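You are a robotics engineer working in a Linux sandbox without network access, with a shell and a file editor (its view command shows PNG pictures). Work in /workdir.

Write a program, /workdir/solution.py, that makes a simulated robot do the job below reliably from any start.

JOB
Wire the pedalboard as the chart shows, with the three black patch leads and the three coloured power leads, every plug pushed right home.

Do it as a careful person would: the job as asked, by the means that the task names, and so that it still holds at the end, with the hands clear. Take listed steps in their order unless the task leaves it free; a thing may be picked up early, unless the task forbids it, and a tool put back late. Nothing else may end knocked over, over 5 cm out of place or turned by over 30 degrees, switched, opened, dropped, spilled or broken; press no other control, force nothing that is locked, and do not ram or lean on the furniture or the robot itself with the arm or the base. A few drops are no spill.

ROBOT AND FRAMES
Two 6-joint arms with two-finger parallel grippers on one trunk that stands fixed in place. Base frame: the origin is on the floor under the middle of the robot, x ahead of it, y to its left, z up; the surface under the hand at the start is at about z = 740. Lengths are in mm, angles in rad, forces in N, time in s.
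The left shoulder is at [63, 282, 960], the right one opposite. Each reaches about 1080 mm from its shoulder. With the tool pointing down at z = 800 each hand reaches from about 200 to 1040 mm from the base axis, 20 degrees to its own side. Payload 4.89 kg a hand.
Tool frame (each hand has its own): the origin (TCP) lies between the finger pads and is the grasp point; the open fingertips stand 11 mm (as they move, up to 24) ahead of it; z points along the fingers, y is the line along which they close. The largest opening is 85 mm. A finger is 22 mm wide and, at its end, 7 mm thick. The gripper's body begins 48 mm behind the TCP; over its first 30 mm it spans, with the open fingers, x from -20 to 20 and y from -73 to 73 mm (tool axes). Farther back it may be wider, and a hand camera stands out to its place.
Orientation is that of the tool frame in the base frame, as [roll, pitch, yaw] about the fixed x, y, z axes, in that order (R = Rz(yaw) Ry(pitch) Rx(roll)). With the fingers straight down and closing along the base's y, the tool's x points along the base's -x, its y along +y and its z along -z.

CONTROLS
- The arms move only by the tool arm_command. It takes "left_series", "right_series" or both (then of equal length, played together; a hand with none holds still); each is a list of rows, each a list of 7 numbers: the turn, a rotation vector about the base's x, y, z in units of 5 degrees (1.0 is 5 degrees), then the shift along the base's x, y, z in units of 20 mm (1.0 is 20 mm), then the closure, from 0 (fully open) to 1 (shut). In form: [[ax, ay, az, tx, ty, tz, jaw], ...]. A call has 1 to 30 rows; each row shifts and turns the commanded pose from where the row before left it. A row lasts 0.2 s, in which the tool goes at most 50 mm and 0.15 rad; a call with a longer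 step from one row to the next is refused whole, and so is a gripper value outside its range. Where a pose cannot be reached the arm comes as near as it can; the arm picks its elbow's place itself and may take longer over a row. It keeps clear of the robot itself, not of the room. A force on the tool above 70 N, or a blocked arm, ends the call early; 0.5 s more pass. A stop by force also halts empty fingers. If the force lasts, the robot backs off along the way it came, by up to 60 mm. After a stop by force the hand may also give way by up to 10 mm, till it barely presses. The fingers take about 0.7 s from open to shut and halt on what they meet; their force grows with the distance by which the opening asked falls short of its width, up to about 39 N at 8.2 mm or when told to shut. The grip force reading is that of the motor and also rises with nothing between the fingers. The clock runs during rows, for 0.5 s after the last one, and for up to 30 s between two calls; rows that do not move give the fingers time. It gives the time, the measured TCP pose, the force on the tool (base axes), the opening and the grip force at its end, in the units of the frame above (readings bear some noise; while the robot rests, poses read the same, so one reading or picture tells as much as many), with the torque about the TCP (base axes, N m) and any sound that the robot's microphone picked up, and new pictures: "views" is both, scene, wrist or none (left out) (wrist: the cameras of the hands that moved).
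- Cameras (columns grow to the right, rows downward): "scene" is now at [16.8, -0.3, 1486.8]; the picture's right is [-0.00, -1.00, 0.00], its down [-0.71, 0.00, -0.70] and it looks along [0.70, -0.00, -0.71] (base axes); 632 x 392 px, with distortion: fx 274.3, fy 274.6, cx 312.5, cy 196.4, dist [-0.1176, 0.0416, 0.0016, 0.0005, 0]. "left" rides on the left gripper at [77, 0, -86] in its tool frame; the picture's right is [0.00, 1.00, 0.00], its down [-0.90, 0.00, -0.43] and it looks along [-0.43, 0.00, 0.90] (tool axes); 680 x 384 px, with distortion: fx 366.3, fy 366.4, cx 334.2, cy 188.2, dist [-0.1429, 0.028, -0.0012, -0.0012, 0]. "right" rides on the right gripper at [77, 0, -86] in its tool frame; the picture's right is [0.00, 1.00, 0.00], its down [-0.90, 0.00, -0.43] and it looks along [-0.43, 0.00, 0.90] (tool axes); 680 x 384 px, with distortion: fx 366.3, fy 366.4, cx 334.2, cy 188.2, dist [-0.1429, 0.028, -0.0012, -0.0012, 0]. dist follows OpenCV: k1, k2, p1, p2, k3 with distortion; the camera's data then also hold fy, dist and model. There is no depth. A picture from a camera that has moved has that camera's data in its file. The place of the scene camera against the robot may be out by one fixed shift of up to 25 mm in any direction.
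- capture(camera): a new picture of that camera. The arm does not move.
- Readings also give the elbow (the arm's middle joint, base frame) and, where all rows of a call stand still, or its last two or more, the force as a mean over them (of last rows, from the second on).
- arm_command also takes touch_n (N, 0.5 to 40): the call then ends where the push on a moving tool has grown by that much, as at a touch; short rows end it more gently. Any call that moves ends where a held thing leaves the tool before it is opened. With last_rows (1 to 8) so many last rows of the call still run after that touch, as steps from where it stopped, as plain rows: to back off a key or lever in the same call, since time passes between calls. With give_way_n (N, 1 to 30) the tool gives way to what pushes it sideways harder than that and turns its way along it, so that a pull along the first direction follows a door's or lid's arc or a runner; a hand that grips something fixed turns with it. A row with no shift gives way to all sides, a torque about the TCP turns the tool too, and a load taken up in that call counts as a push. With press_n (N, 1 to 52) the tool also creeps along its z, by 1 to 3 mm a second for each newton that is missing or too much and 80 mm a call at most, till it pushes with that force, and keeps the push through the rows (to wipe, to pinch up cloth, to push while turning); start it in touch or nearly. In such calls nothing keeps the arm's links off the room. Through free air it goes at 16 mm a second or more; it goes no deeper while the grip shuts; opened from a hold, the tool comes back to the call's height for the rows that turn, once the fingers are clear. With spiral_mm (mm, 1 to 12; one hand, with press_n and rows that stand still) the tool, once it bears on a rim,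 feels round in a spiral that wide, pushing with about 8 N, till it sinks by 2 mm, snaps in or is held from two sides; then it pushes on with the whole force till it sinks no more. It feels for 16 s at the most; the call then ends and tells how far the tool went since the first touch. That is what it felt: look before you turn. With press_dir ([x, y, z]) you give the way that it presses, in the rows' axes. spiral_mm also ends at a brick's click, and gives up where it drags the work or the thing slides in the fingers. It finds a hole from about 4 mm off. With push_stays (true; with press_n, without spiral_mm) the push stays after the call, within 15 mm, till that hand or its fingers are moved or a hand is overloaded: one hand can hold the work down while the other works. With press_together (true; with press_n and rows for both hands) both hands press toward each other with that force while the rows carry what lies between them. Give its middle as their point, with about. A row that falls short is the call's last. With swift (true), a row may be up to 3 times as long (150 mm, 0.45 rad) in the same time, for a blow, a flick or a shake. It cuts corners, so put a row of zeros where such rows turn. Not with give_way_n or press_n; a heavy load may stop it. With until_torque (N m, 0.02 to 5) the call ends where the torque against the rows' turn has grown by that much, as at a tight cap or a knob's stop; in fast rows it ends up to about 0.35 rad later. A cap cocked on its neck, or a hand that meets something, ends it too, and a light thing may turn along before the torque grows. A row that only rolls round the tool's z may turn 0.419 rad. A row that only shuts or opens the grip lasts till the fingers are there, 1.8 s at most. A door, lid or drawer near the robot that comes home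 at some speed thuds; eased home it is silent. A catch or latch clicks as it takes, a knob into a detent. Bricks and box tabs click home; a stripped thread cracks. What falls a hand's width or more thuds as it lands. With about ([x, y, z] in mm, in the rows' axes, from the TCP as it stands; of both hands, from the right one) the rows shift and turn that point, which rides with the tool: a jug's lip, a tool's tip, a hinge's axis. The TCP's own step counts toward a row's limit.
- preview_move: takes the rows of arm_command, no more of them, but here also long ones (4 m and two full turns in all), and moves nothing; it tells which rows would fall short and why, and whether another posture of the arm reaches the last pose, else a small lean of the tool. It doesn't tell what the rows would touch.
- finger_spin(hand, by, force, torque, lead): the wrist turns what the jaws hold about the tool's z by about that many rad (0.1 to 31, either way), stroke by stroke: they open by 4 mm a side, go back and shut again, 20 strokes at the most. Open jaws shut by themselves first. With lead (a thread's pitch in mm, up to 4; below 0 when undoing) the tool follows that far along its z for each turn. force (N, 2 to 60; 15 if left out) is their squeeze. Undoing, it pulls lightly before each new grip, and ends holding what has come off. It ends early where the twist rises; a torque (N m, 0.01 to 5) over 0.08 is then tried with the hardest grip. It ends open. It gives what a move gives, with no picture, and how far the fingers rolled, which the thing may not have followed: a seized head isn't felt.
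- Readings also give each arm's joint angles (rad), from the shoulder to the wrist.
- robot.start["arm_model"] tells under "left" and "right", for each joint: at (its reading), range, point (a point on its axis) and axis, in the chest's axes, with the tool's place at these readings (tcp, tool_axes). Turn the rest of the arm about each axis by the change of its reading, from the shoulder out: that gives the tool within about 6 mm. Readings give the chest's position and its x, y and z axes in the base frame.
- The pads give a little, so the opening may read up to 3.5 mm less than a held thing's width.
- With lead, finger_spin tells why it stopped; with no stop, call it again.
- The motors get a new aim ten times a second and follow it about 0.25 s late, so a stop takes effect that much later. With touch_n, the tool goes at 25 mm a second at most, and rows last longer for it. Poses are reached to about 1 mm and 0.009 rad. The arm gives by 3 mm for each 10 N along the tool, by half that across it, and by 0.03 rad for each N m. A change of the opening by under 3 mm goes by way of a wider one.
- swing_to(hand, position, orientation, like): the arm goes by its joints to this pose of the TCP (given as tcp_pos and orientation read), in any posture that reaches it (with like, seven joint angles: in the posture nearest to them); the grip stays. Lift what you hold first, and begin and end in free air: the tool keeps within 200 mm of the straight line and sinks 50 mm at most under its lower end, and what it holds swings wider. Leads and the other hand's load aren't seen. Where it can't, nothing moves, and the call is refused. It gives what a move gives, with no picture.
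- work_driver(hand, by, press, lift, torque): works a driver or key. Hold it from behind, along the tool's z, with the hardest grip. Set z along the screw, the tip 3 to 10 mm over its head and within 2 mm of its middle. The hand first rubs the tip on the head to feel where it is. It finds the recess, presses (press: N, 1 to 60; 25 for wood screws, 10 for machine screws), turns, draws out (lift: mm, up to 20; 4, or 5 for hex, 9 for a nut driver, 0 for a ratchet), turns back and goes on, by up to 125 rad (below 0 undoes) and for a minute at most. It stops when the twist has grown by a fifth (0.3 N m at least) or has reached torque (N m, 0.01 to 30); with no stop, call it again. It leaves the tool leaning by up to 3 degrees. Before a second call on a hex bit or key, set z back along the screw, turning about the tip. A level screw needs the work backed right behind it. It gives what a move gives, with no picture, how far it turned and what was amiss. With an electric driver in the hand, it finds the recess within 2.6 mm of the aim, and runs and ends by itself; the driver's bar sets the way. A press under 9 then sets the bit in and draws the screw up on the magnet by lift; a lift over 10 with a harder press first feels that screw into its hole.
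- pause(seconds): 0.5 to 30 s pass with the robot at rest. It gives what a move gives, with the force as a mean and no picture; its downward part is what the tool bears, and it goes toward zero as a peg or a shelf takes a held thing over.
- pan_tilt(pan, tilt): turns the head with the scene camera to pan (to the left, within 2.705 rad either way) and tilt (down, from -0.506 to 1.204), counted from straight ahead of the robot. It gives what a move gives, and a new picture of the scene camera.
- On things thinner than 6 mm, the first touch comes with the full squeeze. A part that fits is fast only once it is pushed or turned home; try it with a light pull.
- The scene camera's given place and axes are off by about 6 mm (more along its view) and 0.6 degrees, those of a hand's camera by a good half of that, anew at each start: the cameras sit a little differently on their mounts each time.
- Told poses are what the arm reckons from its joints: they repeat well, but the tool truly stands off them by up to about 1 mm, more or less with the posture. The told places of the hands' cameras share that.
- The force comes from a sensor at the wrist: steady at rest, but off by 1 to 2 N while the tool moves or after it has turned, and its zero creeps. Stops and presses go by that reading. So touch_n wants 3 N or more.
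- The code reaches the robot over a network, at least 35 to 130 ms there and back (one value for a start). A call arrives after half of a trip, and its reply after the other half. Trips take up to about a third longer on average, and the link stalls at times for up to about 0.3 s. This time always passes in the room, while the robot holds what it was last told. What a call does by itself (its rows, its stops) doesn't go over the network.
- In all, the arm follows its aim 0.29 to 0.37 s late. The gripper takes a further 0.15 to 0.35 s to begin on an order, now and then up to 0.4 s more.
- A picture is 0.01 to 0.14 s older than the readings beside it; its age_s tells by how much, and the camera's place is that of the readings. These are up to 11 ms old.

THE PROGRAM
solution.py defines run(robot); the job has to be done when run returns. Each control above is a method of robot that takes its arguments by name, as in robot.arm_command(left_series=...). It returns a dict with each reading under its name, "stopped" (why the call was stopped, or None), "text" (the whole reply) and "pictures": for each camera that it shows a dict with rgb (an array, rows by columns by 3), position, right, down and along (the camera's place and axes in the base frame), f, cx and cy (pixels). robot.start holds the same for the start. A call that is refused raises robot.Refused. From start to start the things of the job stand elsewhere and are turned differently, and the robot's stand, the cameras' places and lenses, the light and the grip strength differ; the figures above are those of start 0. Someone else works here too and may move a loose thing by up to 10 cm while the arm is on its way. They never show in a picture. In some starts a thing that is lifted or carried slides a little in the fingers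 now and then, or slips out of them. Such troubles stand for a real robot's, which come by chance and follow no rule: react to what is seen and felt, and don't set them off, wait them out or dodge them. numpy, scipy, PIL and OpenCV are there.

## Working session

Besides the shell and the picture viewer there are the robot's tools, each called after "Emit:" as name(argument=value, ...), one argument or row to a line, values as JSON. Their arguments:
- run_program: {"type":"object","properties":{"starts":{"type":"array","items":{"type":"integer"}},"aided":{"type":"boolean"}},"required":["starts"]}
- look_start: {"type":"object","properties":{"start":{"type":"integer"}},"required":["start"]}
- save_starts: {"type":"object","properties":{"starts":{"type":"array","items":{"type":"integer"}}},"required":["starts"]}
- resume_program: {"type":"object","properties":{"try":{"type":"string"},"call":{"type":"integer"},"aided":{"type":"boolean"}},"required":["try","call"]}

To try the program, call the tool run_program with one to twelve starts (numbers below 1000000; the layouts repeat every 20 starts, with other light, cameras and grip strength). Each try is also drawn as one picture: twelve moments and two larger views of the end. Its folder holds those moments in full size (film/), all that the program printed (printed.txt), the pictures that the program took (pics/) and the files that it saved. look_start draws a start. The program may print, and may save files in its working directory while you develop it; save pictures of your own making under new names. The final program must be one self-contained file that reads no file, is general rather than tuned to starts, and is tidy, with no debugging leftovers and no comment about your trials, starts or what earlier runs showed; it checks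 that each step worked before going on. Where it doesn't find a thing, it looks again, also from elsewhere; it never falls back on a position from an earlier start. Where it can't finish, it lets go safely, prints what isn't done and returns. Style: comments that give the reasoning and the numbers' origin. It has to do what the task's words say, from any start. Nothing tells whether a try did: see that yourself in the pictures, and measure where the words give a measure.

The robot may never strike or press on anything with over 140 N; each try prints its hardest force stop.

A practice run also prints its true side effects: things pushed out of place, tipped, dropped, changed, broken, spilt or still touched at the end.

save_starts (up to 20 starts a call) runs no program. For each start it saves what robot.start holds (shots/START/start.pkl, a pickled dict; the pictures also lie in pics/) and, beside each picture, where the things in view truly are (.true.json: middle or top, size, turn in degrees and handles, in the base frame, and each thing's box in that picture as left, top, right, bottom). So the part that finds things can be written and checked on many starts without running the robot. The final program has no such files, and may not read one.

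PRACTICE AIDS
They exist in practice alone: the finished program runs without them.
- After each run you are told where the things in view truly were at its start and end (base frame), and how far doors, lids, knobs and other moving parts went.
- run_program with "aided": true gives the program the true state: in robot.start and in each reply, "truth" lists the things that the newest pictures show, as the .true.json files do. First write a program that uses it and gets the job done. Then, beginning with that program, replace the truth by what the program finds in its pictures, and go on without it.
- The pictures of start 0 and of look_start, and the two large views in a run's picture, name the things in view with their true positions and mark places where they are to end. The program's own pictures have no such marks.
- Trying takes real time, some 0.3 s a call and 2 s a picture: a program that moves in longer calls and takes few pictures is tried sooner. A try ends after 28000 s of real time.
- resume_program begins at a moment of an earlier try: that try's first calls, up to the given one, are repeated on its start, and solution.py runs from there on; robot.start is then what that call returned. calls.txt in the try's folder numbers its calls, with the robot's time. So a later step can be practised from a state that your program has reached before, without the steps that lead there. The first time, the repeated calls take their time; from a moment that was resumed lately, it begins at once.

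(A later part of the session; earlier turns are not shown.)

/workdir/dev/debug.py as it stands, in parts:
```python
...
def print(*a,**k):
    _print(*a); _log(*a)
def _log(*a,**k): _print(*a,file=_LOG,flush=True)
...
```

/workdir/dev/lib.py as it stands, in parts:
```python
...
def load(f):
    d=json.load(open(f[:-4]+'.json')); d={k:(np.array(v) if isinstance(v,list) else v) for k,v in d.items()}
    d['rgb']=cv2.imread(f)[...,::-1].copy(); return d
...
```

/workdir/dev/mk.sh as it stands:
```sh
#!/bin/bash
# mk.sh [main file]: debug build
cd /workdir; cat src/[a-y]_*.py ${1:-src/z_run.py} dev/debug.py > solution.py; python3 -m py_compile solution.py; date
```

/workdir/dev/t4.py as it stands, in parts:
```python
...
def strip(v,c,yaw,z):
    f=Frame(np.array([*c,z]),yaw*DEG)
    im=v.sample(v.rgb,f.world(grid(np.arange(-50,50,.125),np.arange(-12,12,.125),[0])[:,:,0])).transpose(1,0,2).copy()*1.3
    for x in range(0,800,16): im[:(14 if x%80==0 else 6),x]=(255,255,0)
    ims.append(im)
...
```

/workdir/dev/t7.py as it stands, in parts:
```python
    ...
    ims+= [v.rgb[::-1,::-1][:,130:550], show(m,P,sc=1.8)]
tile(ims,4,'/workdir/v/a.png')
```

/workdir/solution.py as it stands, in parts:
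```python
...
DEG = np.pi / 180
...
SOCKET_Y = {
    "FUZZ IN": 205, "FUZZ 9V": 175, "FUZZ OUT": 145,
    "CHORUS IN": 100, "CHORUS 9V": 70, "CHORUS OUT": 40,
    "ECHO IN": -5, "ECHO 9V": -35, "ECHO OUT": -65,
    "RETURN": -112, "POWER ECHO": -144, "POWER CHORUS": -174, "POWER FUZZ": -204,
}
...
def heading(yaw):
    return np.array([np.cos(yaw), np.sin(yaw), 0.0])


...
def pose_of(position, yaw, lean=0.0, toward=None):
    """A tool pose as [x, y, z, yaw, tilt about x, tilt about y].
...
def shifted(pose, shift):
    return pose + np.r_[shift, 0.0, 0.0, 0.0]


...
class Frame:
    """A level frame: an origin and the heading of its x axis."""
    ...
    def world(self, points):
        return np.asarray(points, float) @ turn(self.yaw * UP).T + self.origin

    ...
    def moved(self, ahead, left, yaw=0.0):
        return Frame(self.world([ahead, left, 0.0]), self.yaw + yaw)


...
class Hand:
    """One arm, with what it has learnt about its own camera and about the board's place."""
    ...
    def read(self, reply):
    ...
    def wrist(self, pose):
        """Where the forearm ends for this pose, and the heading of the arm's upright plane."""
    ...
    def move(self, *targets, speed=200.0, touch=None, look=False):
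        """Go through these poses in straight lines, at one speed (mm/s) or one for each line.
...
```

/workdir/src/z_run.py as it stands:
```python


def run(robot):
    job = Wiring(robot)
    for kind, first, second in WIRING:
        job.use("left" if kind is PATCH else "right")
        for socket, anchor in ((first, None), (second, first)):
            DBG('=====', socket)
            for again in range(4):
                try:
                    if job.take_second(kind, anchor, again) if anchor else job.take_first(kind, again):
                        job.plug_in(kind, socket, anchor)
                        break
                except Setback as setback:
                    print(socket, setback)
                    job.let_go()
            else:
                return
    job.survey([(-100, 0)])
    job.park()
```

Emit:
run_program(
  starts=[2,7,12,4],
  aided=true,
)

```text
start 2: the program ran to its end; ended at 584 s after 257 calls; force stops 1, the hardest at 70 N; side effects: none; picture: runs/009_start2/film.png
truly, at the start (base frame, mm): black patch lead middle [675.0, 247.0, 744.0]; patch plug middle [763.0, 279.0, 746.0], turned -80.0 degrees; patch plug middle [769.0, 245.0, 746.0], turned -80.0 degrees; black patch lead middle [633.0, 330.0, 744.0]; patch plug middle [725.0, 347.0, 746.0], turned -90.0 degrees; patch plug middle [725.0, 313.0, 746.0], turned -90.0 degrees; black patch lead middle [720.0, 415.0, 744.0]; patch plug middle [813.0, 430.0, 746.0], turned -92.0 degrees; patch plug middle [812.0, 396.0, 746.0], turned -91.0 degrees; green power lead middle [619.0, -291.0, 743.0]; green power plug middle [707.0, -310.0, 745.0], turned -113.0 degrees; green power plug middle [693.0, -342.0, 745.0], turned -113.0 degrees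; blue power lead middle [720.0, -369.0, 742.0]; blue power plug middle [838.0, -341.0, 745.0], turned -91.0 degrees; blue power plug middle [837.0, -375.0, 745.0], turned -91.0 degrees; orange power lead middle [622.0, -468.0, 742.0]
truly, at the end (base frame, mm): black patch lead middle [570.0, -95.0, 773.0]; patch plug middle [657.0, -129.0, 783.0], turned -99.0 degrees; patch plug middle [656.0, -82.0, 783.0], turned -98.0 degrees; black patch lead middle [586.0, 11.0, 771.0]; patch plug middle [672.0, -23.0, 783.0], turned -99.0 degrees; patch plug middle [673.0, 22.0, 783.0], turned -97.0 degrees; black patch lead middle [600.0, 115.0, 773.0]; patch plug middle [694.0, 125.0, 783.0], turned -99.0 degrees; patch plug middle [688.0, 81.0, 783.0], turned -99.0 degrees; green power lead middle [576.0, -93.0, 776.0]; green power plug middle [668.0, -53.0, 783.0], turned -98.0 degrees; green power plug middle [651.0, -161.0, 783.0], turned -99.0 degrees; blue power lead middle [567.0, -57.0, 766.0]; blue power plug middle [683.0, 51.0, 783.0], turned -98.0 degrees; blue power plug middle [647.0, -190.0, 783.0], turned -99.0 degrees; orange power lead middle [563.0, -17.0, 766.0]
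POWER ECHO the fingers shut on nothing
POWER CHORUS the fingers shut on nothing

start 7: the program ran to its end; ended at 357 s after 153 calls; force stops 0; side effects: none; picture: runs/009_start7/film.png
truly, at the start (base frame, mm): black patch lead middle [720.0, 312.0, 744.0]; patch plug middle [813.0, 327.0, 746.0], turned -91.0 degrees; patch plug middle [812.0, 293.0, 746.0], turned -91.0 degrees; black patch lead middle [842.0, 431.0, 747.0]; patch plug middle [928.0, 394.0, 747.0], turned -125.0 degrees; patch plug middle [912.0, 367.0, 747.0], turned -122.0 degrees; black patch lead middle [868.0, 443.0, 745.0]; patch plug middle [936.0, 510.0, 747.0], turned -56.0 degrees; patch plug middle [960.0, 469.0, 746.0], turned -63.0 degrees; green power lead middle [683.0, -287.0, 743.0]; green power plug middle [769.0, -261.0, 745.0], turned -84.0 degrees; green power plug middle [772.0, -295.0, 745.0], turned -84.0 degrees; blue power lead middle [840.0, -353.0, 742.0]; blue power plug middle [927.0, -271.0, 745.0], turned -55.0 degrees; blue power plug middle [946.0, -298.0, 745.0], turned -55.0 degrees; orange power lead middle [895.0, -306.0, 743.0]
truly, at the end (base frame, mm): black patch lead middle [689.0, -45.0, 775.0]; patch plug middle [778.0, -33.0, 783.0], turned -97.0 degrees; black patch lead middle [699.0, 69.0, 770.0]; patch plug middle [789.0, 72.0, 783.0], turned -97.0 degrees; patch plug middle [782.0, 27.0, 783.0], turned -97.0 degrees; black patch lead middle [715.0, 134.0, 773.0]; patch plug middle [798.0, 176.0, 783.0], turned -96.0 degrees; patch plug middle [796.0, 131.0, 783.0], turned -97.0 degrees; green power lead middle [653.0, -10.0, 754.0]; green power plug middle [780.0, -3.0, 783.0], turned -97.0 degrees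; green power plug middle [577.0, -114.0, 745.0], turned 155.0 degrees; blue power lead middle [840.0, -353.0, 742.0]; pedalboard middle [856.0, 24.0, 779.0], turned -96.0 degrees
POWER ECHO the plug is no longer where it was seen
POWER ECHO the plug is no longer where it was seen
POWER ECHO the plug is no longer where it was seen
POWER ECHO the plug is no longer where it was seen

start 12: the program ran to its end; ended at 529 s after 239 calls; force stops 0; side effects: none; picture: runs/009_start12/film.png
truly, at the start (base frame, mm): black patch lead middle [632.0, 258.0, 744.0]; patch plug middle [726.0, 269.0, 746.0], turned -94.0 degrees; patch plug middle [724.0, 235.0, 746.0], turned -94.0 degrees; black patch lead middle [828.0, 377.0, 744.0]; patch plug middle [913.0, 337.0, 746.0], turned -125.0 degrees; patch plug middle [894.0, 309.0, 746.0], turned -125.0 degrees; black patch lead middle [658.0, 435.0, 744.0]; patch plug middle [751.0, 451.0, 746.0], turned -91.0 degrees; patch plug middle [750.0, 417.0, 746.0], turned -91.0 degrees; green power lead middle [667.0, -340.0, 743.0]; green power plug middle [753.0, -312.0, 745.0], turned -83.0 degrees; green power plug middle [757.0, -346.0, 745.0], turned -83.0 degrees; blue power lead middle [752.0, -387.0, 742.0]; blue power plug middle [844.0, -311.0, 745.0], turned -59.0 degrees; blue power plug middle [862.0, -340.0, 745.0], turned -59.0 degrees; orange power lead middle [937.0, -393.0, 742.0]
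truly, at the end (base frame, mm): black patch lead middle [669.0, -123.0, 773.0]; patch plug middle [759.0, -148.0, 783.0], turned -93.0 degrees; patch plug middle [753.0, -101.0, 783.0], turned -92.0 degrees; black patch lead middle [670.0, -16.0, 776.0]; patch plug middle [763.0, 4.0, 783.0], turned -93.0 degrees; patch plug middle [762.0, -41.0, 783.0], turned -93.0 degrees; black patch lead middle [676.0, 88.0, 773.0]; patch plug middle [767.0, 109.0, 783.0], turned -93.0 degrees; patch plug middle [768.0, 64.0, 783.0], turned -93.0 degrees; green power lead middle [673.0, -122.0, 774.0]; green power plug middle [760.0, -71.0, 783.0], turned -93.0 degrees; green power plug middle [754.0, -180.0, 783.0], turned -93.0 degrees; blue power lead middle [661.0, -84.0, 761.0]; blue power plug middle [765.0, 34.0, 783.0], turned -93.0 degrees; orange power lead middle [653.0, -48.0, 765.0]; orange power plug middle [770.0, 139.0, 783.0], turned -93.0 degrees
POWER CHORUS the fingers shut on nothing

start 4: the program ran to its end; ended at 593 s after 261 calls; force stops 0; side effects: none; picture: runs/009_start4/film.png
truly, at the start (base frame, mm): black patch lead middle [539.0, 227.0, 744.0]; patch plug middle [625.0, 266.0, 746.0], turned -76.0 degrees; patch plug middle [633.0, 233.0, 746.0], turned -76.0 degrees; black patch lead middle [768.0, 364.0, 744.0]; patch plug middle [862.0, 365.0, 746.0], turned -100.0 degrees; patch plug middle [856.0, 332.0, 746.0], turned -100.0 degrees; black patch lead middle [739.0, 499.0, 744.0]; patch plug middle [821.0, 546.0, 746.0], turned -71.0 degrees; patch plug middle [832.0, 513.0, 746.0], turned -71.0 degrees; green power lead middle [570.0, -162.0, 743.0]; green power plug middle [659.0, -161.0, 745.0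], turned -100.0 degrees; green power plug middle [653.0, -195.0, 745.0], turned -100.0 degrees; blue power lead middle [678.0, -230.0, 742.0]; blue power plug middle [797.0, -241.0, 745.0], turned -103.0 degrees; blue power plug middle [789.0, -274.0, 745.0], turned -103.0 degrees; orange power lead middle [803.0, -345.0, 742.0]
truly, at the end (base frame, mm): black patch lead middle [617.0, -62.0, 763.0]; patch plug middle [710.0, -56.0, 783.0], turned -90.0 degrees; patch plug middle [686.0, -8.0, 747.0], turned -61.0 degrees; black patch lead middle [623.0, 79.0, 774.0]; patch plug middle [707.0, 51.0, 783.0], turned -91.0 degrees; patch plug middle [713.0, 96.0, 783.0], turned -90.0 degrees; black patch lead middle [618.0, 177.0, 773.0]; patch plug middle [708.0, 201.0, 783.0], turned -90.0 degrees; patch plug middle [711.0, 156.0, 783.0], turned -90.0 degrees; green power lead middle [628.0, -32.0, 774.0]; green power plug middle [712.0, 21.0, 783.0], turned -90.0 degrees; green power plug middle [712.0, -88.0, 783.0], turned -91.0 degrees; blue power lead middle [613.0, 3.0, 766.0]; blue power plug middle [713.0, 126.0, 783.0], turned -90.0 degrees; blue power plug middle [712.0, -118.0, 783.0], turned -91.0 degrees; orange power lead middle [605.0, 43.0, 764.0]
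POWER ECHO the plug is no longer where it was seen
POWER ECHO the fingers shut on nothing
POWER FUZZ the other orange plug isn't in sight
```

View /workdir/runs/009_start12/film.png

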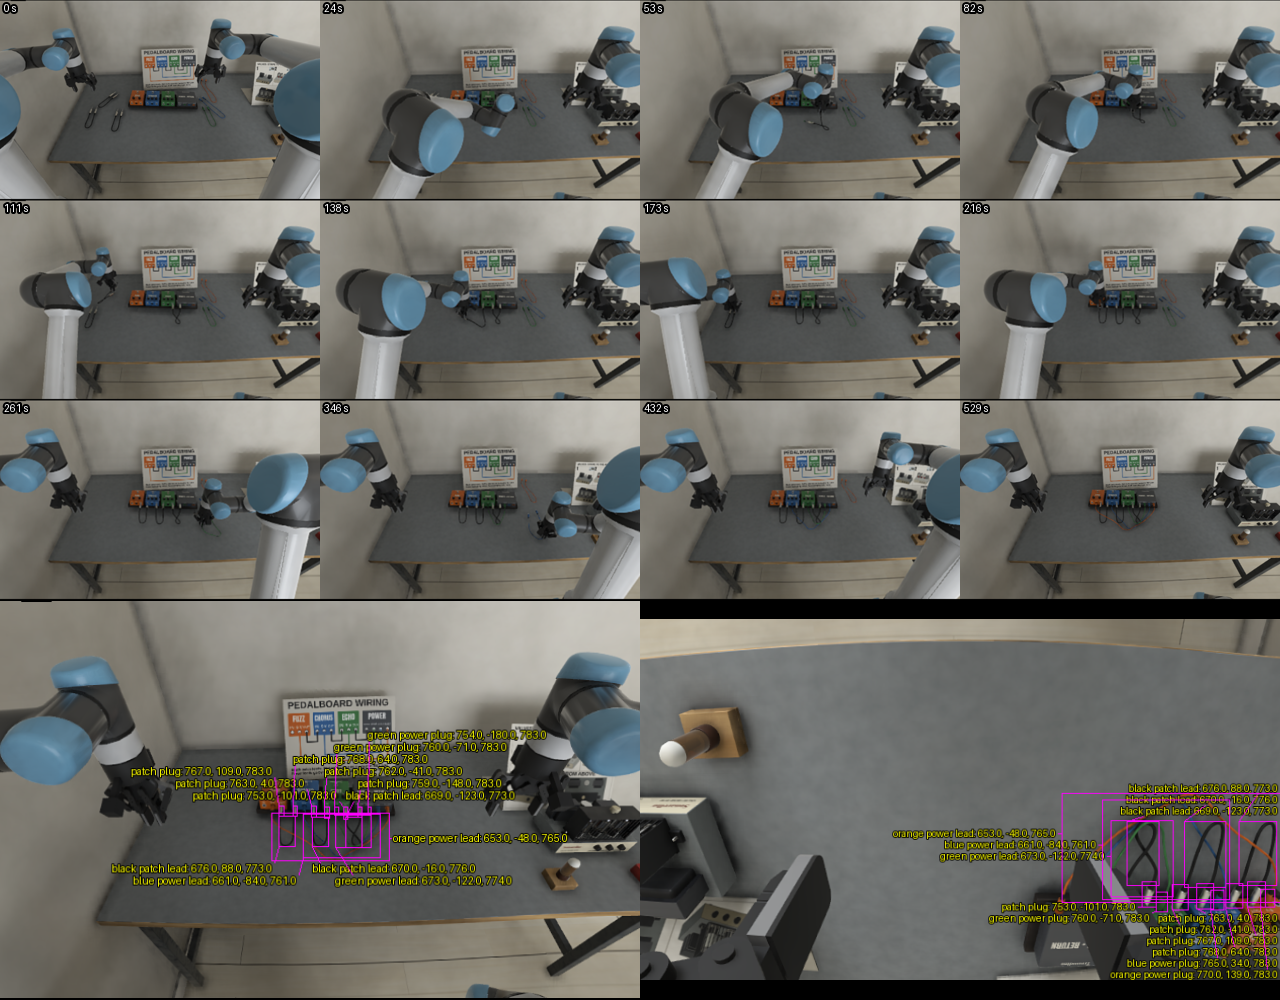

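```bash
cd /workdir; cat > dev/brief.py <<'E'
import sys,re
for f in sys.argv[1:]:
    print('##',f); out=''
    for l in open(f'/workdir/runs/{f}/log.txt'):
        l=l.strip()
        if '=====' in l: print(out); out=l[8:]+': '
        elif l.startswith('# pinch'): a=l.split(); out+=f'[pinch {float(a[2]):.1f} w{a[3]}] '
        elif l.startswith('# gap'): out+=f'gap{float(l.split()[2]):.1f} '
        elif l.startswith('# hole'): out+=re.sub(' +',' ',l[2:])+' '
        elif l.startswith('# view'): out+='v'+l.split()[2]+' '
        elif l.startswith('# cable'): out+='CABLE '
        elif l.startswith('>'):
            m=re.search(r"'heard': '([^']*)",l)
            if m: out+='<'+m.group(1)+'> '
            if 'left the tool' in l: out+='LEFT! '
            if 'out of reach' in l: out+='REACH! '
            if 'stopped' in l and 'as was asked' not in l and 'left the tool' not in l: out+='STOP#'+l.split()[1]+'! '
        elif not l.startswith('#'): out+='{'+l+'} '
    print(out); print(l[:30])
E
python3 dev/brief.py 009_start2 009_start4
```

```text
## 009_start2
v1 v2 v3 v4 v5 v6 
RETURN: v7 v8 v9 v10 [pinch 0.3 w12.8] v11 v12 hole [-0. 0.1 0.2] gap-25.1 gap-3.1 v13 v14 
ECHO OUT: v15 v16 v17 [pinch 0.4 w12.8] v18 v19 hole [0. 0.1 0.1] gap-25.6 gap-9.9 v20 v21 
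ECHO IN: v22 v23 v24 v25 [pinch 0.3 w12.8] v26 v27 hole [-0. 0. 0.2] gap-23.5 gap1.8 v28 v29 
CHORUS OUT: v30 v31 v32 [pinch 0.4 w12.8] v33 v34 hole [ 0. -0.1 -0. ] gap-27.1 gap-9.1 v35 v36 
CHORUS IN: v37 v38 v39 v40 [pinch 0.4 w12.8] v41 v42 hole [-0. 0.1 0.3] gap-25.0 gap0.4 v43 v44 
FUZZ OUT: v45 v46 v47 [pinch 0.4 w12.8] v48 v49 hole [ 0. -0.2 -0.2] gap-24.1 gap0.4 v50 v51 v52 v53 v54 v55 v56 v57 
ECHO 9V: v58 v59 v60 v61 CABLE [pinch 2.0 w2.7] v62 v63 v64 v65 [pinch 1.8 w10.0] v66 v67 hole None gap-11.2 <snap> gap-1.3 v68 v69 
POWER ECHO: v70 v71 v72 [pinch 10.3 w0.0] {POWER ECHO the fingers shut on nothing} v73 v74 v75 [pinch 1.9 w10.0] v76 v77 hole [-0. -0.2 0. ] gap-6.5 <snap> gap2.8 v78 v79 
CHORUS 9V: v80 v81 v82 v83 CABLE [pinch 1.7 w2.7] v84 v85 v86 v87 [pinch 1.8 w9.5] v88 v89 hole None gap-9.3 <snap> gap0.3 v90 v91 
POWER CHORUS: v92 v93 v94 [pinch 9.7 w0.0] {POWER CHORUS the fingers shut on nothing} v95 v96 v97 [pinch 1.8 w9.5] v98 v99 hole [ 0. -0.5 1.4] gap-5.5 <snap> gap4.2 v100 v101 
FUZZ 9V: v102 v103 v104 v105 CABLE [pinch 4.9 w0.0] STOP#212! v106 v107 v108 v109 CABLE [pinch 1.9 w2.7] v110 v111 v112 v113 [pinch 1.9 w9.5] v114 v115 hole [ 0. -0.9 0.3] gap-9.6 <snap> gap4.6 v116 v117 
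POWER FUZZ: v118 v119 v120 [pinch 1.9 w10.0] v121 v122 hole [-0. 0.2 2.9] gap-4.6 <snap> gap10.6 v123 v124 v125 
> 257 t=584.5 r=1044 arm r n=1
## 009_start4
v1 v2 v3 v4 v5 v6 
RETURN: v7 v8 v9 v10 [pinch 0.3 w12.9] v11 v12 hole [0. 0.2 0.2] gap-26.3 gap-6.0 v13 v14 
ECHO OUT: v15 v16 v17 [pinch 0.4 w12.9] v18 v19 hole [-0. 0.1 -0.1] gap-28.6 gap-27.9 v20 v21 
ECHO IN: v22 v23 v24 v25 [pinch 0.3 w12.9] v26 v27 hole [-0. 0.2 -0.1] gap-24.9 gap-2.5 v28 v29 
CHORUS OUT: v30 v31 v32 [pinch 0.5 w12.9] v33 v34 hole [-0. 0.3 -0.1] gap-24.5 gap0.4 v35 v36 
CHORUS IN: v37 v38 v39 v40 [pinch 0.2 w12.9] v41 v42 hole [ 0. 0.3 -0.2] gap-24.6 gap-2.8 v43 v44 
FUZZ OUT: v45 v46 v47 [pinch 0.2 w12.9] v48 v49 hole [-0. 0.1 -0.1] gap-24.6 gap-4.3 v50 v51 v52 v53 v54 v55 v56 v57 
ECHO 9V: v58 v59 v60 v61 [pinch 1.5 w10.0] v62 v63 hole [-0. -0.2 0.1] gap-10.7 <snap> gap-1.1 v64 v65 
POWER ECHO: v66 v67 v68 {POWER ECHO the plug is no longer where it was seen} v69 v70 v71 [pinch 10.1 w0.0] {POWER ECHO the fingers shut on nothing} v72 v73 v74 [pinch 1.6 w10.0] v75 v76 hole None gap-5.2 <snap> gap1.2 v77 v78 
CHORUS 9V: v79 v80 v81 v82 CABLE [pinch 4.2 w0.0] v83 v84 v85 v86 CABLE [pinch 1.6 w3.0] v87 v88 v89 v90 [pinch 1.6 w10.0] v91 v92 hole [-0. -0. 0.5] gap-10.7 <snap> gap-0.3 v93 v94 
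POWER CHORUS: v95 v96 v97 [pinch 1.6 w10.0] v98 v99 hole [ 0. -0.2 0.3] gap-5.4 <snap> gap4.7 v100 v101 
FUZZ 9V: v102 v103 v104 v105 CABLE [pinch 4.0 w0.0] v106 v107 v108 v109 CABLE [pinch 1.6 w3.0] v110 v111 v112 v113 [pinch 1.7 w10.0] v114 v115 hole [-0. -0.7 0.4] gap-9.2 <snap> REACH! gap2.9 v116 REACH! v117 
POWER FUZZ: REACH! v118 REACH! v119 {POWER FUZZ the other orange plug isn't in sight} REACH! v120 v121 v122 [pinch 1.4 w10.0] v123 v124 hole [-0. -0.1 4. ] gap-3.7 <snap> gap8.5 v125 v126 v127 
> 261 t=592.9 r=1044 arm r n=1
```

```bash
cd /workdir && awk '/===== RETURN/,/===== ECHO IN/' runs/009_start2/log.txt | grep -v -e option -e view | cut -c1-175 | sed -n '5,60p'
```

```text
> 13 t=37.5 r=49 arm l n=8  p=[750.9, 276.2, 809.0] F=[0.6, -0.7, 0.8] w=19.2 g=0.0  
   # pick [770.7 280.4 744.8] [1. 1. 0.] 9 1.08 87.52098887085343
   # true [([763.0, 279.0, 746.0], 10.0, 90)]
> 14 t=39.0 r=51 arm l n=2  p=[751.8, 276.9, 784.3] F=[0.4, -0.2, 0.7] w=18.9 g=0.0  
> 15 t=41.8 r=53 arm l n=11 {'touch_n': 4} p=[752.1, 276.7, 764.1] F=[-0.5, 0.2, 0.2] w=19.2 g=0.0 stopped in row 11 (left hand): the force on the tool changed by as much as w
> 16 t=43.2 r=54 arm l n=1  p=[752.1, 276.8, 764.2] F=[-0.6, 0.6, -0.2] w=12.8 g=45.7  
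   # pinch 0.33493272143937247 12.8
> 17 t=44.7 r=58 arm l n=4  p=[751.7, 276.9, 823.9] F=[-0.1, 0.0, -1.6] w=12.8 g=44.3  
   # true [([763.0, 278.0, 806.0], 9.0, 90)]
> 18 t=51.3 r=72 arm l n=30  p=[493.5, -102.2, 824.0] F=[-0.7, 0.6, -1.4] w=12.8 g=45.4  
> 19 t=53.4 r=78 arm l n=7  p=[603.5, -119.7, 800.5] F=[-0.2, 0.8, -1.4] w=12.8 g=44.3  
   # true [([615.0, -121.0, 783.0], -9.0, 91)]
   # hole [-0.   0.1  0.2]
> 20 t=55.6 r=82 arm l n=8 {'touch_n': 5} p=[617.3, -122.1, 800.5] F=[-1.5, -1.6, -1.6] w=12.8 g=44.8  
   # gap -25.07039924808408
> 21 t=58.3 r=88 arm l n=10 {'press_n': 22, 'press_dir': [0.99, -0.15, 0.0]} p=[639.0, -125.6, 800.4] F=[-10.7, 0.5, 2.3] w=12.8 g=45.0  
   # gap -3.090195610213538
> 22 t=None r=89 cap l n=0 {'camera': 'left'} p=None F=None w=None g=None  {'taken': ''}
   # true [([650.0, -128.0, 783.0], -9.0, 90)]
> 23 t=59.1 r=91 arm l n=1  p=[639.0, -125.5, 800.3] F=[-7.9, 0.6, 1.5] w=12.8 g=44.7  
> 24 t=61.2 r=93 arm l n=1  p=[639.0, -125.5, 800.4] F=[-0.4, 0.4, 0.4] w=18.0 g=0.0  
> 25 t=62.5 r=95 arm l n=3  p=[640.8, -125.7, 854.0] F=[0.1, 0.1, -0.4] w=18.0 g=0.1  
   # true [([650.0, -128.0, 783.0], -9.0, 90)]
   # ===== ECHO OUT
> 26 t=64.7 r=98 arm l n=8  p=[495.8, 20.9, 999.8] F=[0.3, -1.0, 0.3] w=84.8 g=0.0  
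> 27 t=66.8 r=100 arm l n=7  p=[654.3, -3.4, 999.8] F=[0.1, -0.5, 0.3] w=84.8 g=0.0  
> 28 t=71.9 r=107 arm l n=16  p=[562.1, -47.0, 809.4] F=[-1.1, -3.9, 1.5] w=19.2 g=0.0  
   # pick [557.3 -26.9 744.8] [0.5 1.6 0. ] 94 0.93 78.29699211424398
   # true [([558.0, -35.0, 747.0], 93.0, 87)]
> 29 t=73.1 r=108 arm l n=2  p=[562.4, -45.2, 784.2] F=[-0.6, -4.1, 1.3] w=19.2 g=0.1  
> 30 t=75.9 r=111 arm l n=11 {'touch_n': 4} p=[562.4, -45.2, 764.2] F=[-0.4, 0.2, 0.1] w=19.2 g=0.1 stopped in row 11 (left hand): the force on the tool changed by as much as 
> 31 t=77.1 r=113 arm l n=1  p=[562.5, -45.2, 764.4] F=[-0.2, -0.1, 0.5] w=12.8 g=44.7  
   # pinch 0.4349327214393952 12.8
> 32 t=78.5 r=118 arm l n=4  p=[562.1, -44.9, 823.5] F=[-0.5, 0.6, -1.4] w=12.8 g=44.9  
   # true [([561.0, -35.0, 806.0], 91.0, 85)]
> 33 t=82.8 r=128 arm l n=18  p=[611.3, -73.4, 800.6] F=[0.5, 3.8, -1.7] w=12.8 g=44.6  
   # true [([621.0, -75.0, 783.0], -12.0, 85)]
   # hole [0.  0.1 0.1]
> 34 t=84.9 r=134 arm l n=7 {'touch_n': 5} p=[624.0, -75.8, 802.3] F=[-3.2, -0.6, 2.2] w=12.8 g=44.2  
   # gap -25.608742278011448
> 35 t=87.5 r=139 arm l n=10 {'press_n': 22, 'press_dir': [0.99, -0.15, 0.0]} p=[639.5, -78.3, 801.1] F=[-17.4, 3.4, 2.9] w=12.8 g=44.4  
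   # gap -9.908596822389661
> 36 t=None r=140 cap l n=0 {'camera': 'left'} p=None F=None w=None g=None  {'taken': ''}
   # true [([650.0, -80.0, 784.0], -10.0, 88)]
> 37 t=88.4 r=142 arm l n=1  p=[639.6, -78.4, 801.1] F=[-13.8, 2.9, 2.2] w=12.8 g=44.5  
> 38 t=90.1 r=144 arm l n=1  p=[639.7, -78.3, 800.9] F=[-0.1, -0.2, 0.1] w=18.4 g=0.0  
> 39 t=91.3 r=146 arm l n=3  p=[643.7, -78.1, 853.3] F=[0.0, -0.6, -0.2] w=18.4 g=0.0  
   # true [([649.0, -80.0, 783.0], -8.0, 90)]
   # ===== ECHO IN
```

```bash
cd /workdir && python3 - <<'E'
import pickle,glob
for s in (2,4):
  last=None
  for f in sorted(glob.glob(f'runs/009_start{s}/view*.pkl')):
    d=pickle.load(open(f,'rb'))
    for t in d['truth'] or []:
        if t['name']=='pedalboard':
            c=(t['centre'],t.get('yaw'))
            if c!=last: print(s,f[-7:-4],c,end='; ')
            last=c
  print()
E
grep '^> 21[0-3] ' runs/009_start2/log.txt | cut -c1-300; grep 'out of reach' runs/009_start4/log.txt | cut -c1-420
```

```text
2 053 ([738.0, -28.0, 779.0], -99.0); 2 108 ([739.0, -28.0, 779.0], -98.0); 2 116 ([742.0, -28.0, 779.0], -99.0); 2 123 ([744.0, -29.0, 779.0], -98.0); 

> 210 t=477.0 r=808 arm r n=1  p=[510.3, -477.7, 767.4] F=[-0.1, 0.4, 0.6] w=0.0 g=34.7  
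> 211 t=481.1 r=814 arm r n=17  p=[376.5, -326.7, 777.1] F=[-0.1, -0.1, -0.1] w=0.0 g=35.1  
> 212 t=482.8 r=816 arm r n=5 {'touch_n': 4} p=[375.9, -326.6, 764.0] F=[-0.3, 0.7, 3.5] w=0.0 g=35.6 stopped in row 5 (right hand): the force on the tool passed its limit at 70 N (the reading {'stops so far': '1, the hardest at 70 N'}
> 213 t=484.1 r=817 arm r n=1  p=[375.9, -326.6, 764.3] F=[0.2, 0.6, 1.1] w=6.0 g=0.0  {'stops so far': '1, the hardest at 70 N'}
> 236 t=549.3 r=943 arm r n=10 {'press_n': 22, 'press_dir': [1.0, -0.02, 0.0]} p=[709.4, 232.0, 802.0] F=[-17.2, 0.1, 4.0] w=9.6 g=29.0  {'right hand out of reach, approached as far as the arm can': 'row 8 (row 8: joint 3 at its end (1 is at the shoulder); short by 0.0 mm and 0.0 rad)', 'heard': 'snap'}
> 240 t=553.3 r=953 arm r n=3  p=[713.3, 230.6, 818.9] F=[0.1, 0.2, -0.6] w=14.4 g=0.0  {'right hand out of reach, approached as far as the arm can': 'row 1 (row 1: joint 3 at its end (1 is at the shoulder); short by 8.0 mm and 0.0 rad)'}
> 242 t=555.8 r=956 arm r n=12  p=[711.5, 228.9, 845.6] F=[0.5, 0.0, 0.0] w=84.7 g=0.2  {'right hand out of reach, approached as far as the arm can': 'row 1 (row 1: joint 3 at its end (1 is at the shoulder); short by 12.0 mm and 0.0 rad)'}
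> 243 t=556.9 r=958 arm r n=10  p=[709.6, 227.3, 869.2] F=[0.3, 0.0, -0.3] w=85.1 g=0.1  {'right hand out of reach, approached as far as the arm can': 'row 2 (row 2: joint 3 at its end (1 is at the shoulder); short by 24.0 mm and 0.0 rad)'}
> 246 t=560.4 r=963 arm r n=11  p=[708.5, 226.5, 882.0] F=[0.1, 0.3, 0.1] w=84.7 g=0.2  {'right hand out of reach, approached as far as the arm can': 'row 1 (row 1: joint 3 at its end (1 is at the shoulder); short by 11.0 mm and 0.0 rad)'}
```

```bash
cd /workdir/dev && cat > vs.py <<'E'
import sys,pickle,cv2,numpy as np
# vs.py cols scale run:view,view ...   (optional crop x0,x1,y0,y1 via env)
import os
cols,sc=int(sys.argv[1]),float(sys.argv[2]); ims=[]
crop=eval(os.environ.get('CROP','0,680,0,384'))
for a in sys.argv[3:]:
    r,vs=a.split(':')
    for v in vs.split(','):
        im=pickle.load(open(f'/workdir/runs/{r}/view{int(v):03d}.pkl','rb'))['picture']['rgb'][::-1,::-1,::-1]
        im=im[crop[2]:crop[3],crop[0]:crop[1]]
        im=(255*(im/255.)**.75).astype(np.uint8)
        im=cv2.resize(im,None,fx=sc,fy=sc,interpolation=cv2.INTER_CUBIC if sc>=1 else cv2.INTER_AREA)
        cv2.putText(im,f'{r.split("start")[1]}:{v}',(3,14),0,.5,(0,255,255),1); ims.append(cv2.copyMakeBorder(im,0,2,0,2,0))
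while len(ims)%cols: ims.append(np.zeros_like(ims[0]))
cv2.imwrite('/workdir/v/a.png',np.vstack([np.hstack(ims[i:i+cols]) for i in range(0,len(ims),cols)]))
E
python3 vs.py 3 0.75 009_start2:71,72,75,93,94,105 009_start4:68,71,82
```

```text
(no output)
```

View /workdir/v/a.png

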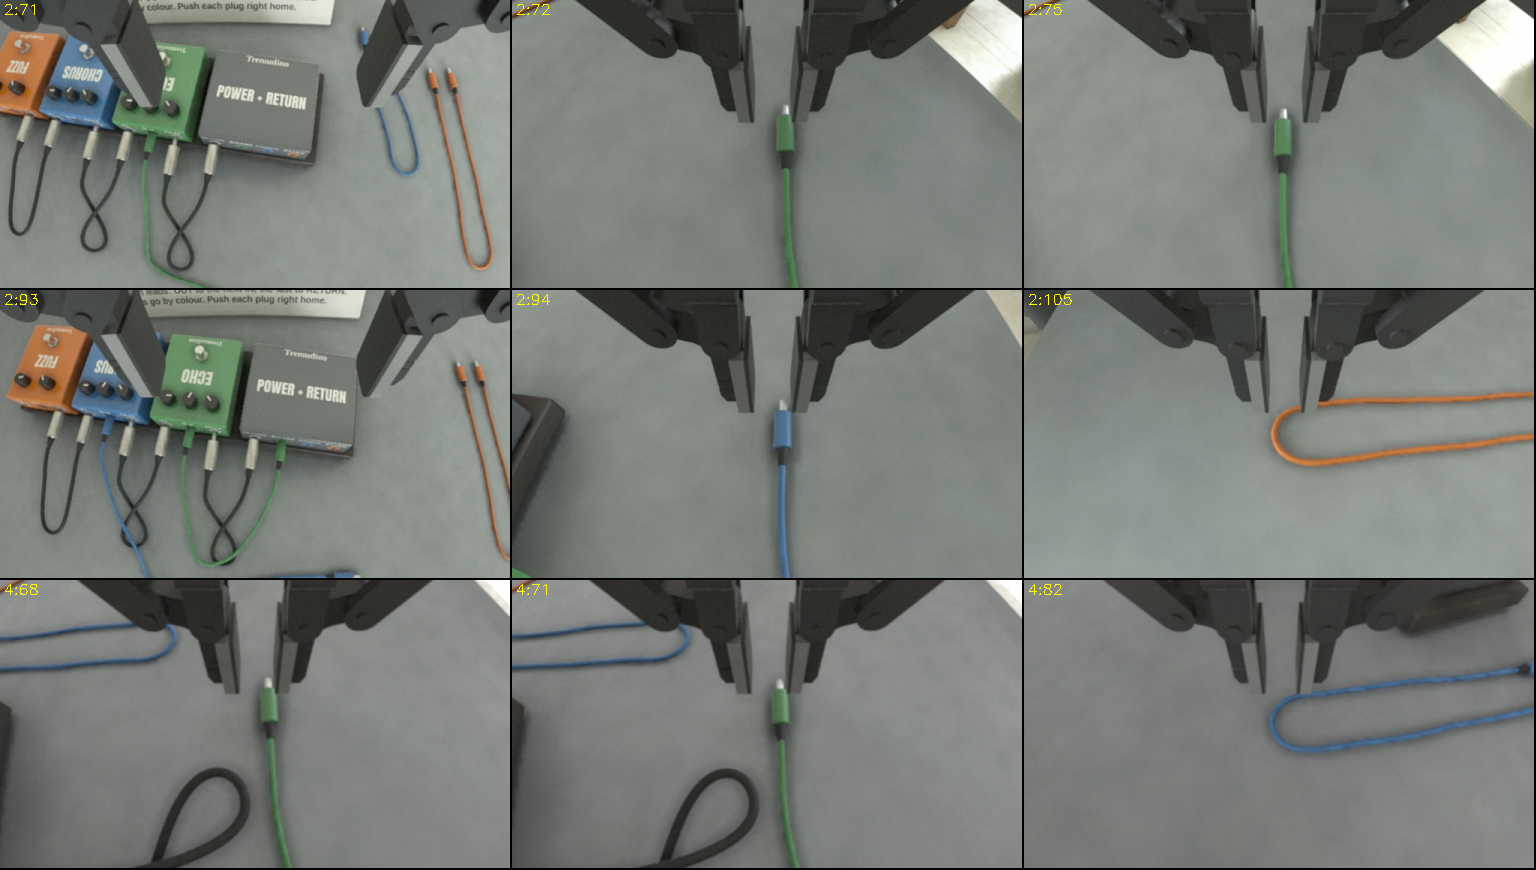

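```bash
cd /workdir && grep -B1 -A6 -e 'view 72$' -e 'view 75$' -e 'view 105$' runs/009_start2/log.txt | cut -c1-150;  grep -B1 -A6 -e 'view 71$' runs/009_start4/log.txt | cut -c1-150
```

```text
> 135 t=311.5 r=457 arm r n=20  p=[457.5, -199.3, 806.6] F=[0.3, 1.4, 2.4] w=16.8 g=0.1  
   # view 72
   # pick [ 440.7 -209.9  743.4] [-1.4  0.8  0. ] -122 0.68 67.98877354171705
   # true [([448.0, -200.0, 745.0], 239.0, 90)]
> 136 t=312.6 r=458 arm r n=2  p=[456.5, -198.7, 781.2] F=[0.5, 2.1, 1.7] w=16.8 g=0.0  
> 137 t=314.0 r=460 arm r n=11 {'touch_n': 4} p=[456.5, -198.8, 772.7] F=[-0.5, 0.6, 1.0] w=16.8 g=0.2 stopped in row 4 (right hand): the force on the
> 138 t=315.3 r=463 arm r n=1  p=[456.3, -198.6, 773.4] F=[-0.9, 0.7, 3.2] w=0.0 g=36.1  
   # pinch 10.323212789654235 0.0
--
> 143 t=330.0 r=478 arm r n=20  p=[449.4, -197.9, 807.4] F=[-0.9, 0.2, -0.1] w=16.3 g=0.1  
   # view 75
   # pick [ 442.  -209.8  743.4] [-1.   0.7  0. ] -123 0.78 65.61274832713663
   # true [([449.0, -200.0, 745.0], 239.0, 90)]
> 144 t=331.1 r=479 arm r n=2  p=[448.6, -197.7, 782.8] F=[0.3, 0.5, 0.2] w=16.3 g=0.0  
> 145 t=333.7 r=482 arm r n=11 {'touch_n': 4} p=[449.2, -197.9, 764.3] F=[-0.7, 0.1, 0.4] w=16.3 g=0.1 stopped in row 10 (right hand): the force on th
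> 146 t=335.1 r=483 arm r n=1  p=[449.1, -197.8, 764.5] F=[-1.4, -0.4, 0.2] w=10.0 g=44.6  
   # pinch 1.9232127896541442 10.0
--
> 207 t=472.5 r=800 arm r n=15  p=[508.5, -477.5, 806.2] F=[-0.6, -0.9, -2.2] w=13.9 g=0.0  
   # view 105
   # cable [ 503.3 -476.2  743.4] [ 1.4 -0.1] 0.5811429934342967
> 208 t=473.6 r=801 arm r n=2  p=[509.3, -477.5, 781.2] F=[-0.3, -1.6, -2.1] w=13.9 g=0.1  
> 209 t=475.6 r=804 arm r n=11 {'touch_n': 4} p=[510.3, -477.7, 767.3] F=[-0.3, 0.3, 2.0] w=13.9 g=0.1 stopped in row 7 (right hand): the force on the
> 210 t=477.0 r=808 arm r n=1  p=[510.3, -477.7, 767.4] F=[-0.1, 0.4, 0.6] w=0.0 g=34.7  
   # pinch 4.923212789654144 0.0
> 211 t=481.1 r=814 arm r n=17  p=[376.5, -326.7, 777.1] F=[-0.1, -0.1, -0.1] w=0.0 g=35.1  
> 131 t=308.0 r=450 arm r n=18  p=[545.1, -125.5, 807.7] F=[1.7, 0.2, 2.2] w=16.3 g=0.0  
   # view 71
   # pick [ 533.6 -140.6  743.7] [-0.3  0.2  0. ] -106 0.76 55.70066695108723
   # true [([538.0, -129.0, 745.0], 256.0, 90)]
> 132 t=309.2 r=451 arm r n=2  p=[545.5, -125.6, 782.8] F=[2.0, 0.4, 2.0] w=16.3 g=0.1  
> 133 t=310.7 r=453 arm r n=11 {'touch_n': 4} p=[545.0, -125.5, 772.8] F=[0.3, -0.4, 1.3] w=16.3 g=0.1 stopped in row 5 (right hand): the force on the
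> 134 t=312.0 r=456 arm r n=1  p=[544.8, -125.2, 773.8] F=[0.0, 0.6, 2.4] w=0.0 g=23.9  
   # pinch 10.113157620001743 0.0
```

```bash
cd /workdir/dev && CROP=280,410,0,230 python3 vs.py 8 1.7 009_start2:11,12,13,14,18,19,20,21,66,67,68,69,76,77,78,79; grep -A1 -e 'view 1[89]$' -e 'view 2[01]$' ../runs/009_start4/log.txt | grep true;  grep -A1 -e 'view 6[6789]$' -e 'view 7[6789]$' ../runs/009_start2/log.txt | grep true
```

```text
   # true [([605.0, 25.0, 807.0], 98.0, 84)]
   # true [([672.0, -5.0, 784.0], -4.0, 83)]
   # true [([682.0, -6.0, 783.0], -5.0, 82)]
   # true []
   # true [([567.0, -287.0, 803.0], 4.0, 90)]
   # true [([649.0, -80.0, 783.0], -8.0, 90), ([644.0, -49.0, 782.0], -9.0, 91)]
   # true [([649.0, -80.0, 783.0], -8.0, 90), ([666.0, -22.0, 783.0], -9.0, 90), ([661.0, -51.0, 783.0], -9.0, 90)]
   # true [([649.0, -80.0, 783.0], -8.0, 90), ([666.0, -22.0, 783.0], -9.0, 90), ([661.0, -51.0, 783.0], -9.0, 90)]
   # true [([448.0, -199.0, 803.0], 238.0, 91)]
   # true [([623.0, -156.0, 782.0], -9.0, 91)]
   # true [([650.0, -127.0, 783.0], -9.0, 90), ([644.0, -159.0, 783.0], -9.0, 90)]
   # true [([651.0, -128.0, 783.0], -9.0, 90), ([645.0, -160.0, 783.0], -9.0, 90)]
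```

View /workdir/v/a.png

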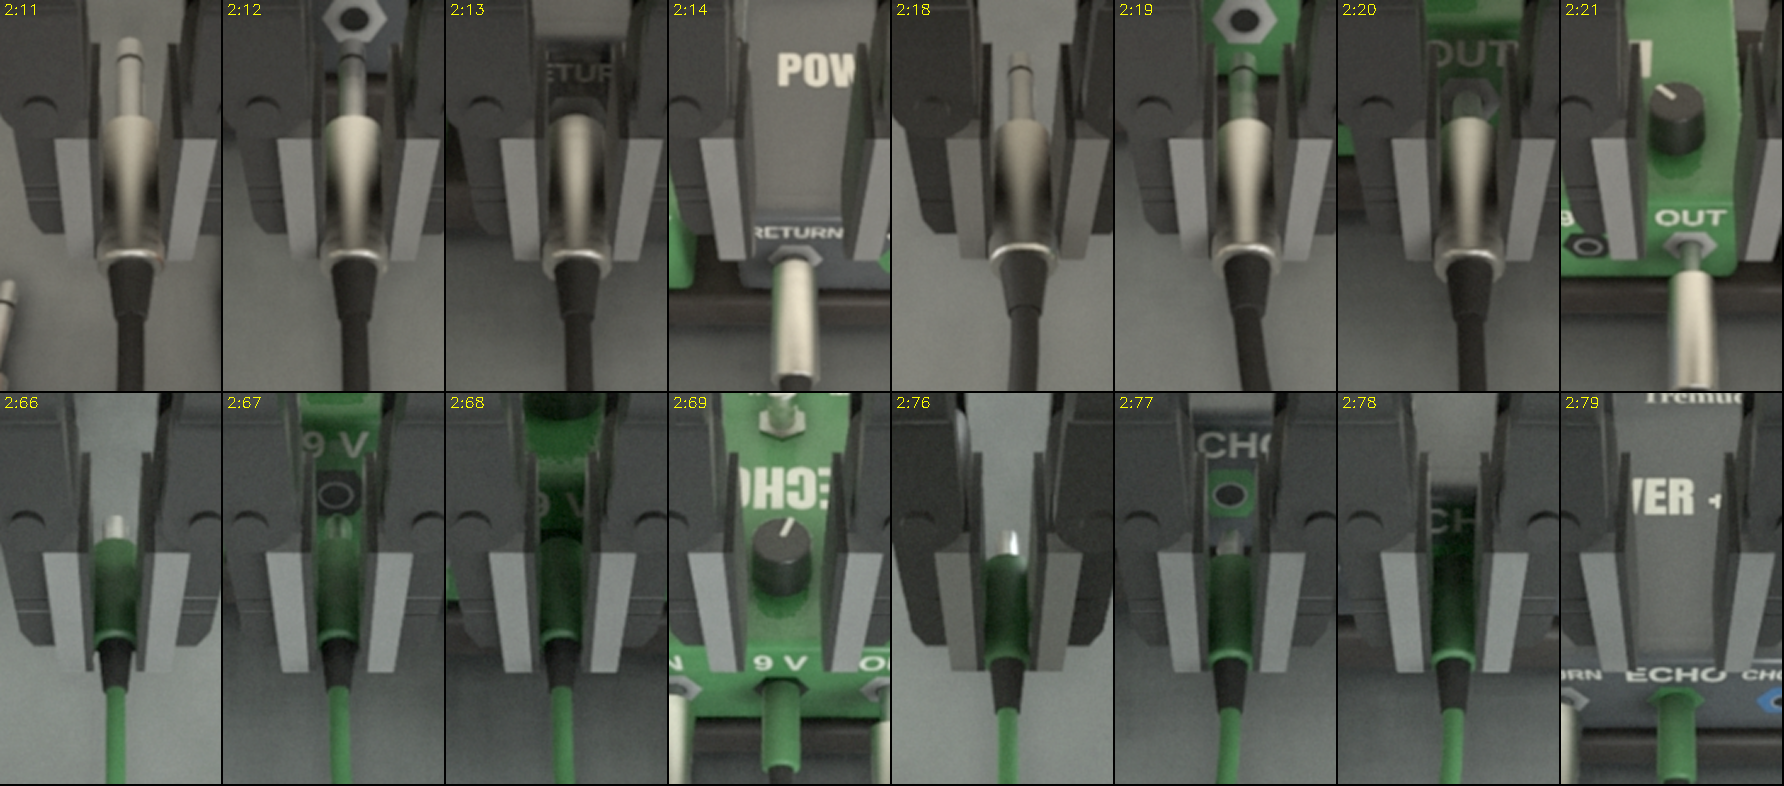

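```bash
cd /workdir/dev && cat > t8.py <<'E'
from lib import *
for s in range(20):
    class R: start=pickle.load(open(f'/workdir/shots/{s}/start.pkl','rb'))
    T=json.load(open(glob.glob(f'/workdir/shots/{s}/pics/*scene.true.json')[0]))
    T=T if isinstance(T,list) else T.get('things',T)
    b=[t for t in T if t['name']=='pedalboard'][0]
    B=Frame(np.r_[b['centre'][:2],740.],(b['yaw']+90)*DEG).moved(-60,0)
    o=[]
    for side,names in (('left',['RETURN','ECHO OUT','ECHO IN','CHORUS OUT']),('right',['FUZZ 9V','CHORUS 9V','ECHO 9V'])):
        h=Hand(R,side)
        for n in names:
            p=pose_of(B.world([-17,SOCKET_Y[n],84]),B.yaw); o.append(round(h.arm_length-np.linalg.norm(h.wrist(p)[0]-h.shoulder)))
    print(s,B.origin[:2].round(),round(B.yaw/DEG),o)
E
python3 t8.py
cat > x_force.py <<'E'


def run(robot):
    side='left' if robot.start['left_tcp_pos'][2]<900 else 'right'
    hand=Hand(robot,side); hand.opening=0.0
    d=heading(hand.aim[3]); p0=hand.aim.copy()
    steps=([10,16,20,24,28,31,33,34,35,36,37,38,39,40,41,42,40,38,37,36,35,34,33,32] if side=='left' else [6,9,11,12,13,14,15,16,17,18,19,20,18,16,15,14,13,12])
    for x in steps:
        hand.move(shifted(p0,x*d),speed=10)
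        l=robot.pause(seconds=0.5); h=hand.heard; hand.read(l)
        print(x,round((hand.position-p0[:3])@d,1),round(hand.force@d,1),hand.force[2],h,hand.heard,end='; ')
E
cd ..; dev/mk.sh dev/x_force.py; sed -i 's/_print(\*a); _log/_print(*a,**k); _log/' dev/debug.py solution.py; grep -B1 'view 67$' runs/009_start2/log.txt | cut -c1-100
```

```text
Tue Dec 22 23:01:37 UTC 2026
> 126 t=293.1 r=430 arm r n=28  p=[639.1, -48.6, 801.3] F=[1.4, -0.6, 0.3] w=10.0 g=45.0  
   # view 67Traceback (most recent call last):
  File "/workdir/dev/t8.py", line 6, in <module>
    b=[t for t in T if t['name']=='pedalboard'][0]
      ~~~~~~~~~~~~~~~~~~~~~~~~~~~~~~~~~~~~~~~~~^^^
IndexError: list index out of range
```

Emit:
resume_program(
  try="runs/009_start2",
  call=19,
)

```text
start 2: the program ran to its end; ended at 101 s after 48 calls; force stops 0; side effects: pb plug fuzz out is still touched; picture: runs/010_start2/film.png
truly, at the start (base frame, mm): black patch lead middle [675.0, 247.0, 744.0]; patch plug middle [763.0, 279.0, 746.0], turned -80.0 degrees; patch plug middle [769.0, 245.0, 746.0], turned -80.0 degrees; black patch lead middle [633.0, 330.0, 744.0]; patch plug middle [725.0, 347.0, 746.0], turned -90.0 degrees; patch plug middle [725.0, 313.0, 746.0], turned -90.0 degrees; black patch lead middle [720.0, 415.0, 744.0]; patch plug middle [813.0, 430.0, 746.0], turned -92.0 degrees; patch plug middle [812.0, 396.0, 746.0], turned -91.0 degrees; green power lead middle [619.0, -291.0, 743.0]; green power plug middle [707.0, -310.0, 745.0], turned -113.0 degrees; green power plug middle [693.0, -342.0, 745.0], turned -113.0 degrees; blue power lead middle [720.0, -369.0, 742.0]; blue power plug middle [838.0, -341.0, 745.0], turned -91.0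 degrees; blue power plug middle [837.0, -375.0, 745.0], turned -91.0 degrees; orange power lead middle [622.0, -468.0, 742.0]
truly, at the end (base frame, mm): black patch lead middle [557.0, -125.0, 768.0]; patch plug middle [650.0, -127.0, 783.0], turned -99.0 degrees; patch plug middle [561.0, -35.0, 747.0], turned 3.0 degrees; green power lead middle [619.0, -291.0, 743.0]; green power plug middle [707.0, -310.0, 745.0], turned -113.0 degrees; green power plug middle [693.0, -342.0, 745.0], turned -113.0 degrees; blue power lead middle [720.0, -369.0, 742.0]; blue power plug middle [838.0, -341.0, 745.0], turned -91.0 degrees; blue power plug middle [837.0, -375.0, 745.0], turned -91.0 degrees; orange power lead middle [622.0, -468.0, 742.0]; orange power plug middle [769.0, -442.0, 745.0], turned -86.0 degrees; orange power plug middle [772.0, -475.0, 745.0], turned -86.0 degrees; pedalboard middle [738.0, -28.0, 779.0], turned -99.0 degrees; wiring chart middle [961.0, -82.0, 873.0], turned -91.0 degrees; burnt valve middle [390.0, -710.0, 796.0], turned -65.0 degrees
10 10.7 -0.5 -1.4  ; 16 16.5 -1.0 -3.6  ; 20 20.0 -2.2 -3.3  ; 24 23.3 -3.6 -2.7  ; 28 27.7 -5.6 -3.3  ; 31 28.7 -9.8 -2.1  ; 33 29.8 -13.3 -0.1  ; 34 31.9 -10.3 -1.0  ; 35 32.7 -10.7 -0.8  ; 36 33.6 -10.3 -0.8  ; 37 34.9 -10.5 -0.5  ; 38 36.0 -10.3 -0.3  ; 39 37.0 -10.3 0.1  ; 40 37.8 -10.7 -1.7  ; 41 38.7 -10.9 -0.3 snap ; 42 39.5 -10.6 -1.7  ; 40 39.5 -3.0 -3.4  ; 38 39.4 2.8 -4.3  ; 37 39.4 3.0 -4.2  ; 36 39.3 8.5 -5.6  ; 35 38.6 9.3 -5.8  ; 34 37.9 9.3 -6.0  ; 33 37.3 9.5 -6.0  ; 32 36.0 9.6 -6.5  ;
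```

```bash
cd /workdir/dev && sed -i "s/    b=\[t for t in T if t\['name'\]=='pedalboard'\]\[0\]/    b=[t for t in T if t['name']=='pedalboard']\n    if not b: continue\n    b=b[0]/" t8.py && python3 t8.py; sed -i 's/\[10,16,20,24,28,31,33,34,35,36,37,38,39,40,41,42,40,38,37,36,35,34,33,32\]/[30,38,39,40,41,42,43,44,45,46,47]/' x_force.py; cd ..; dev/mk.sh dev/x_force.py
```

```text
1 [668.  16.] 0 [135, 165, 201, 225, 69, 141, 205]
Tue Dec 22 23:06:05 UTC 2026
```

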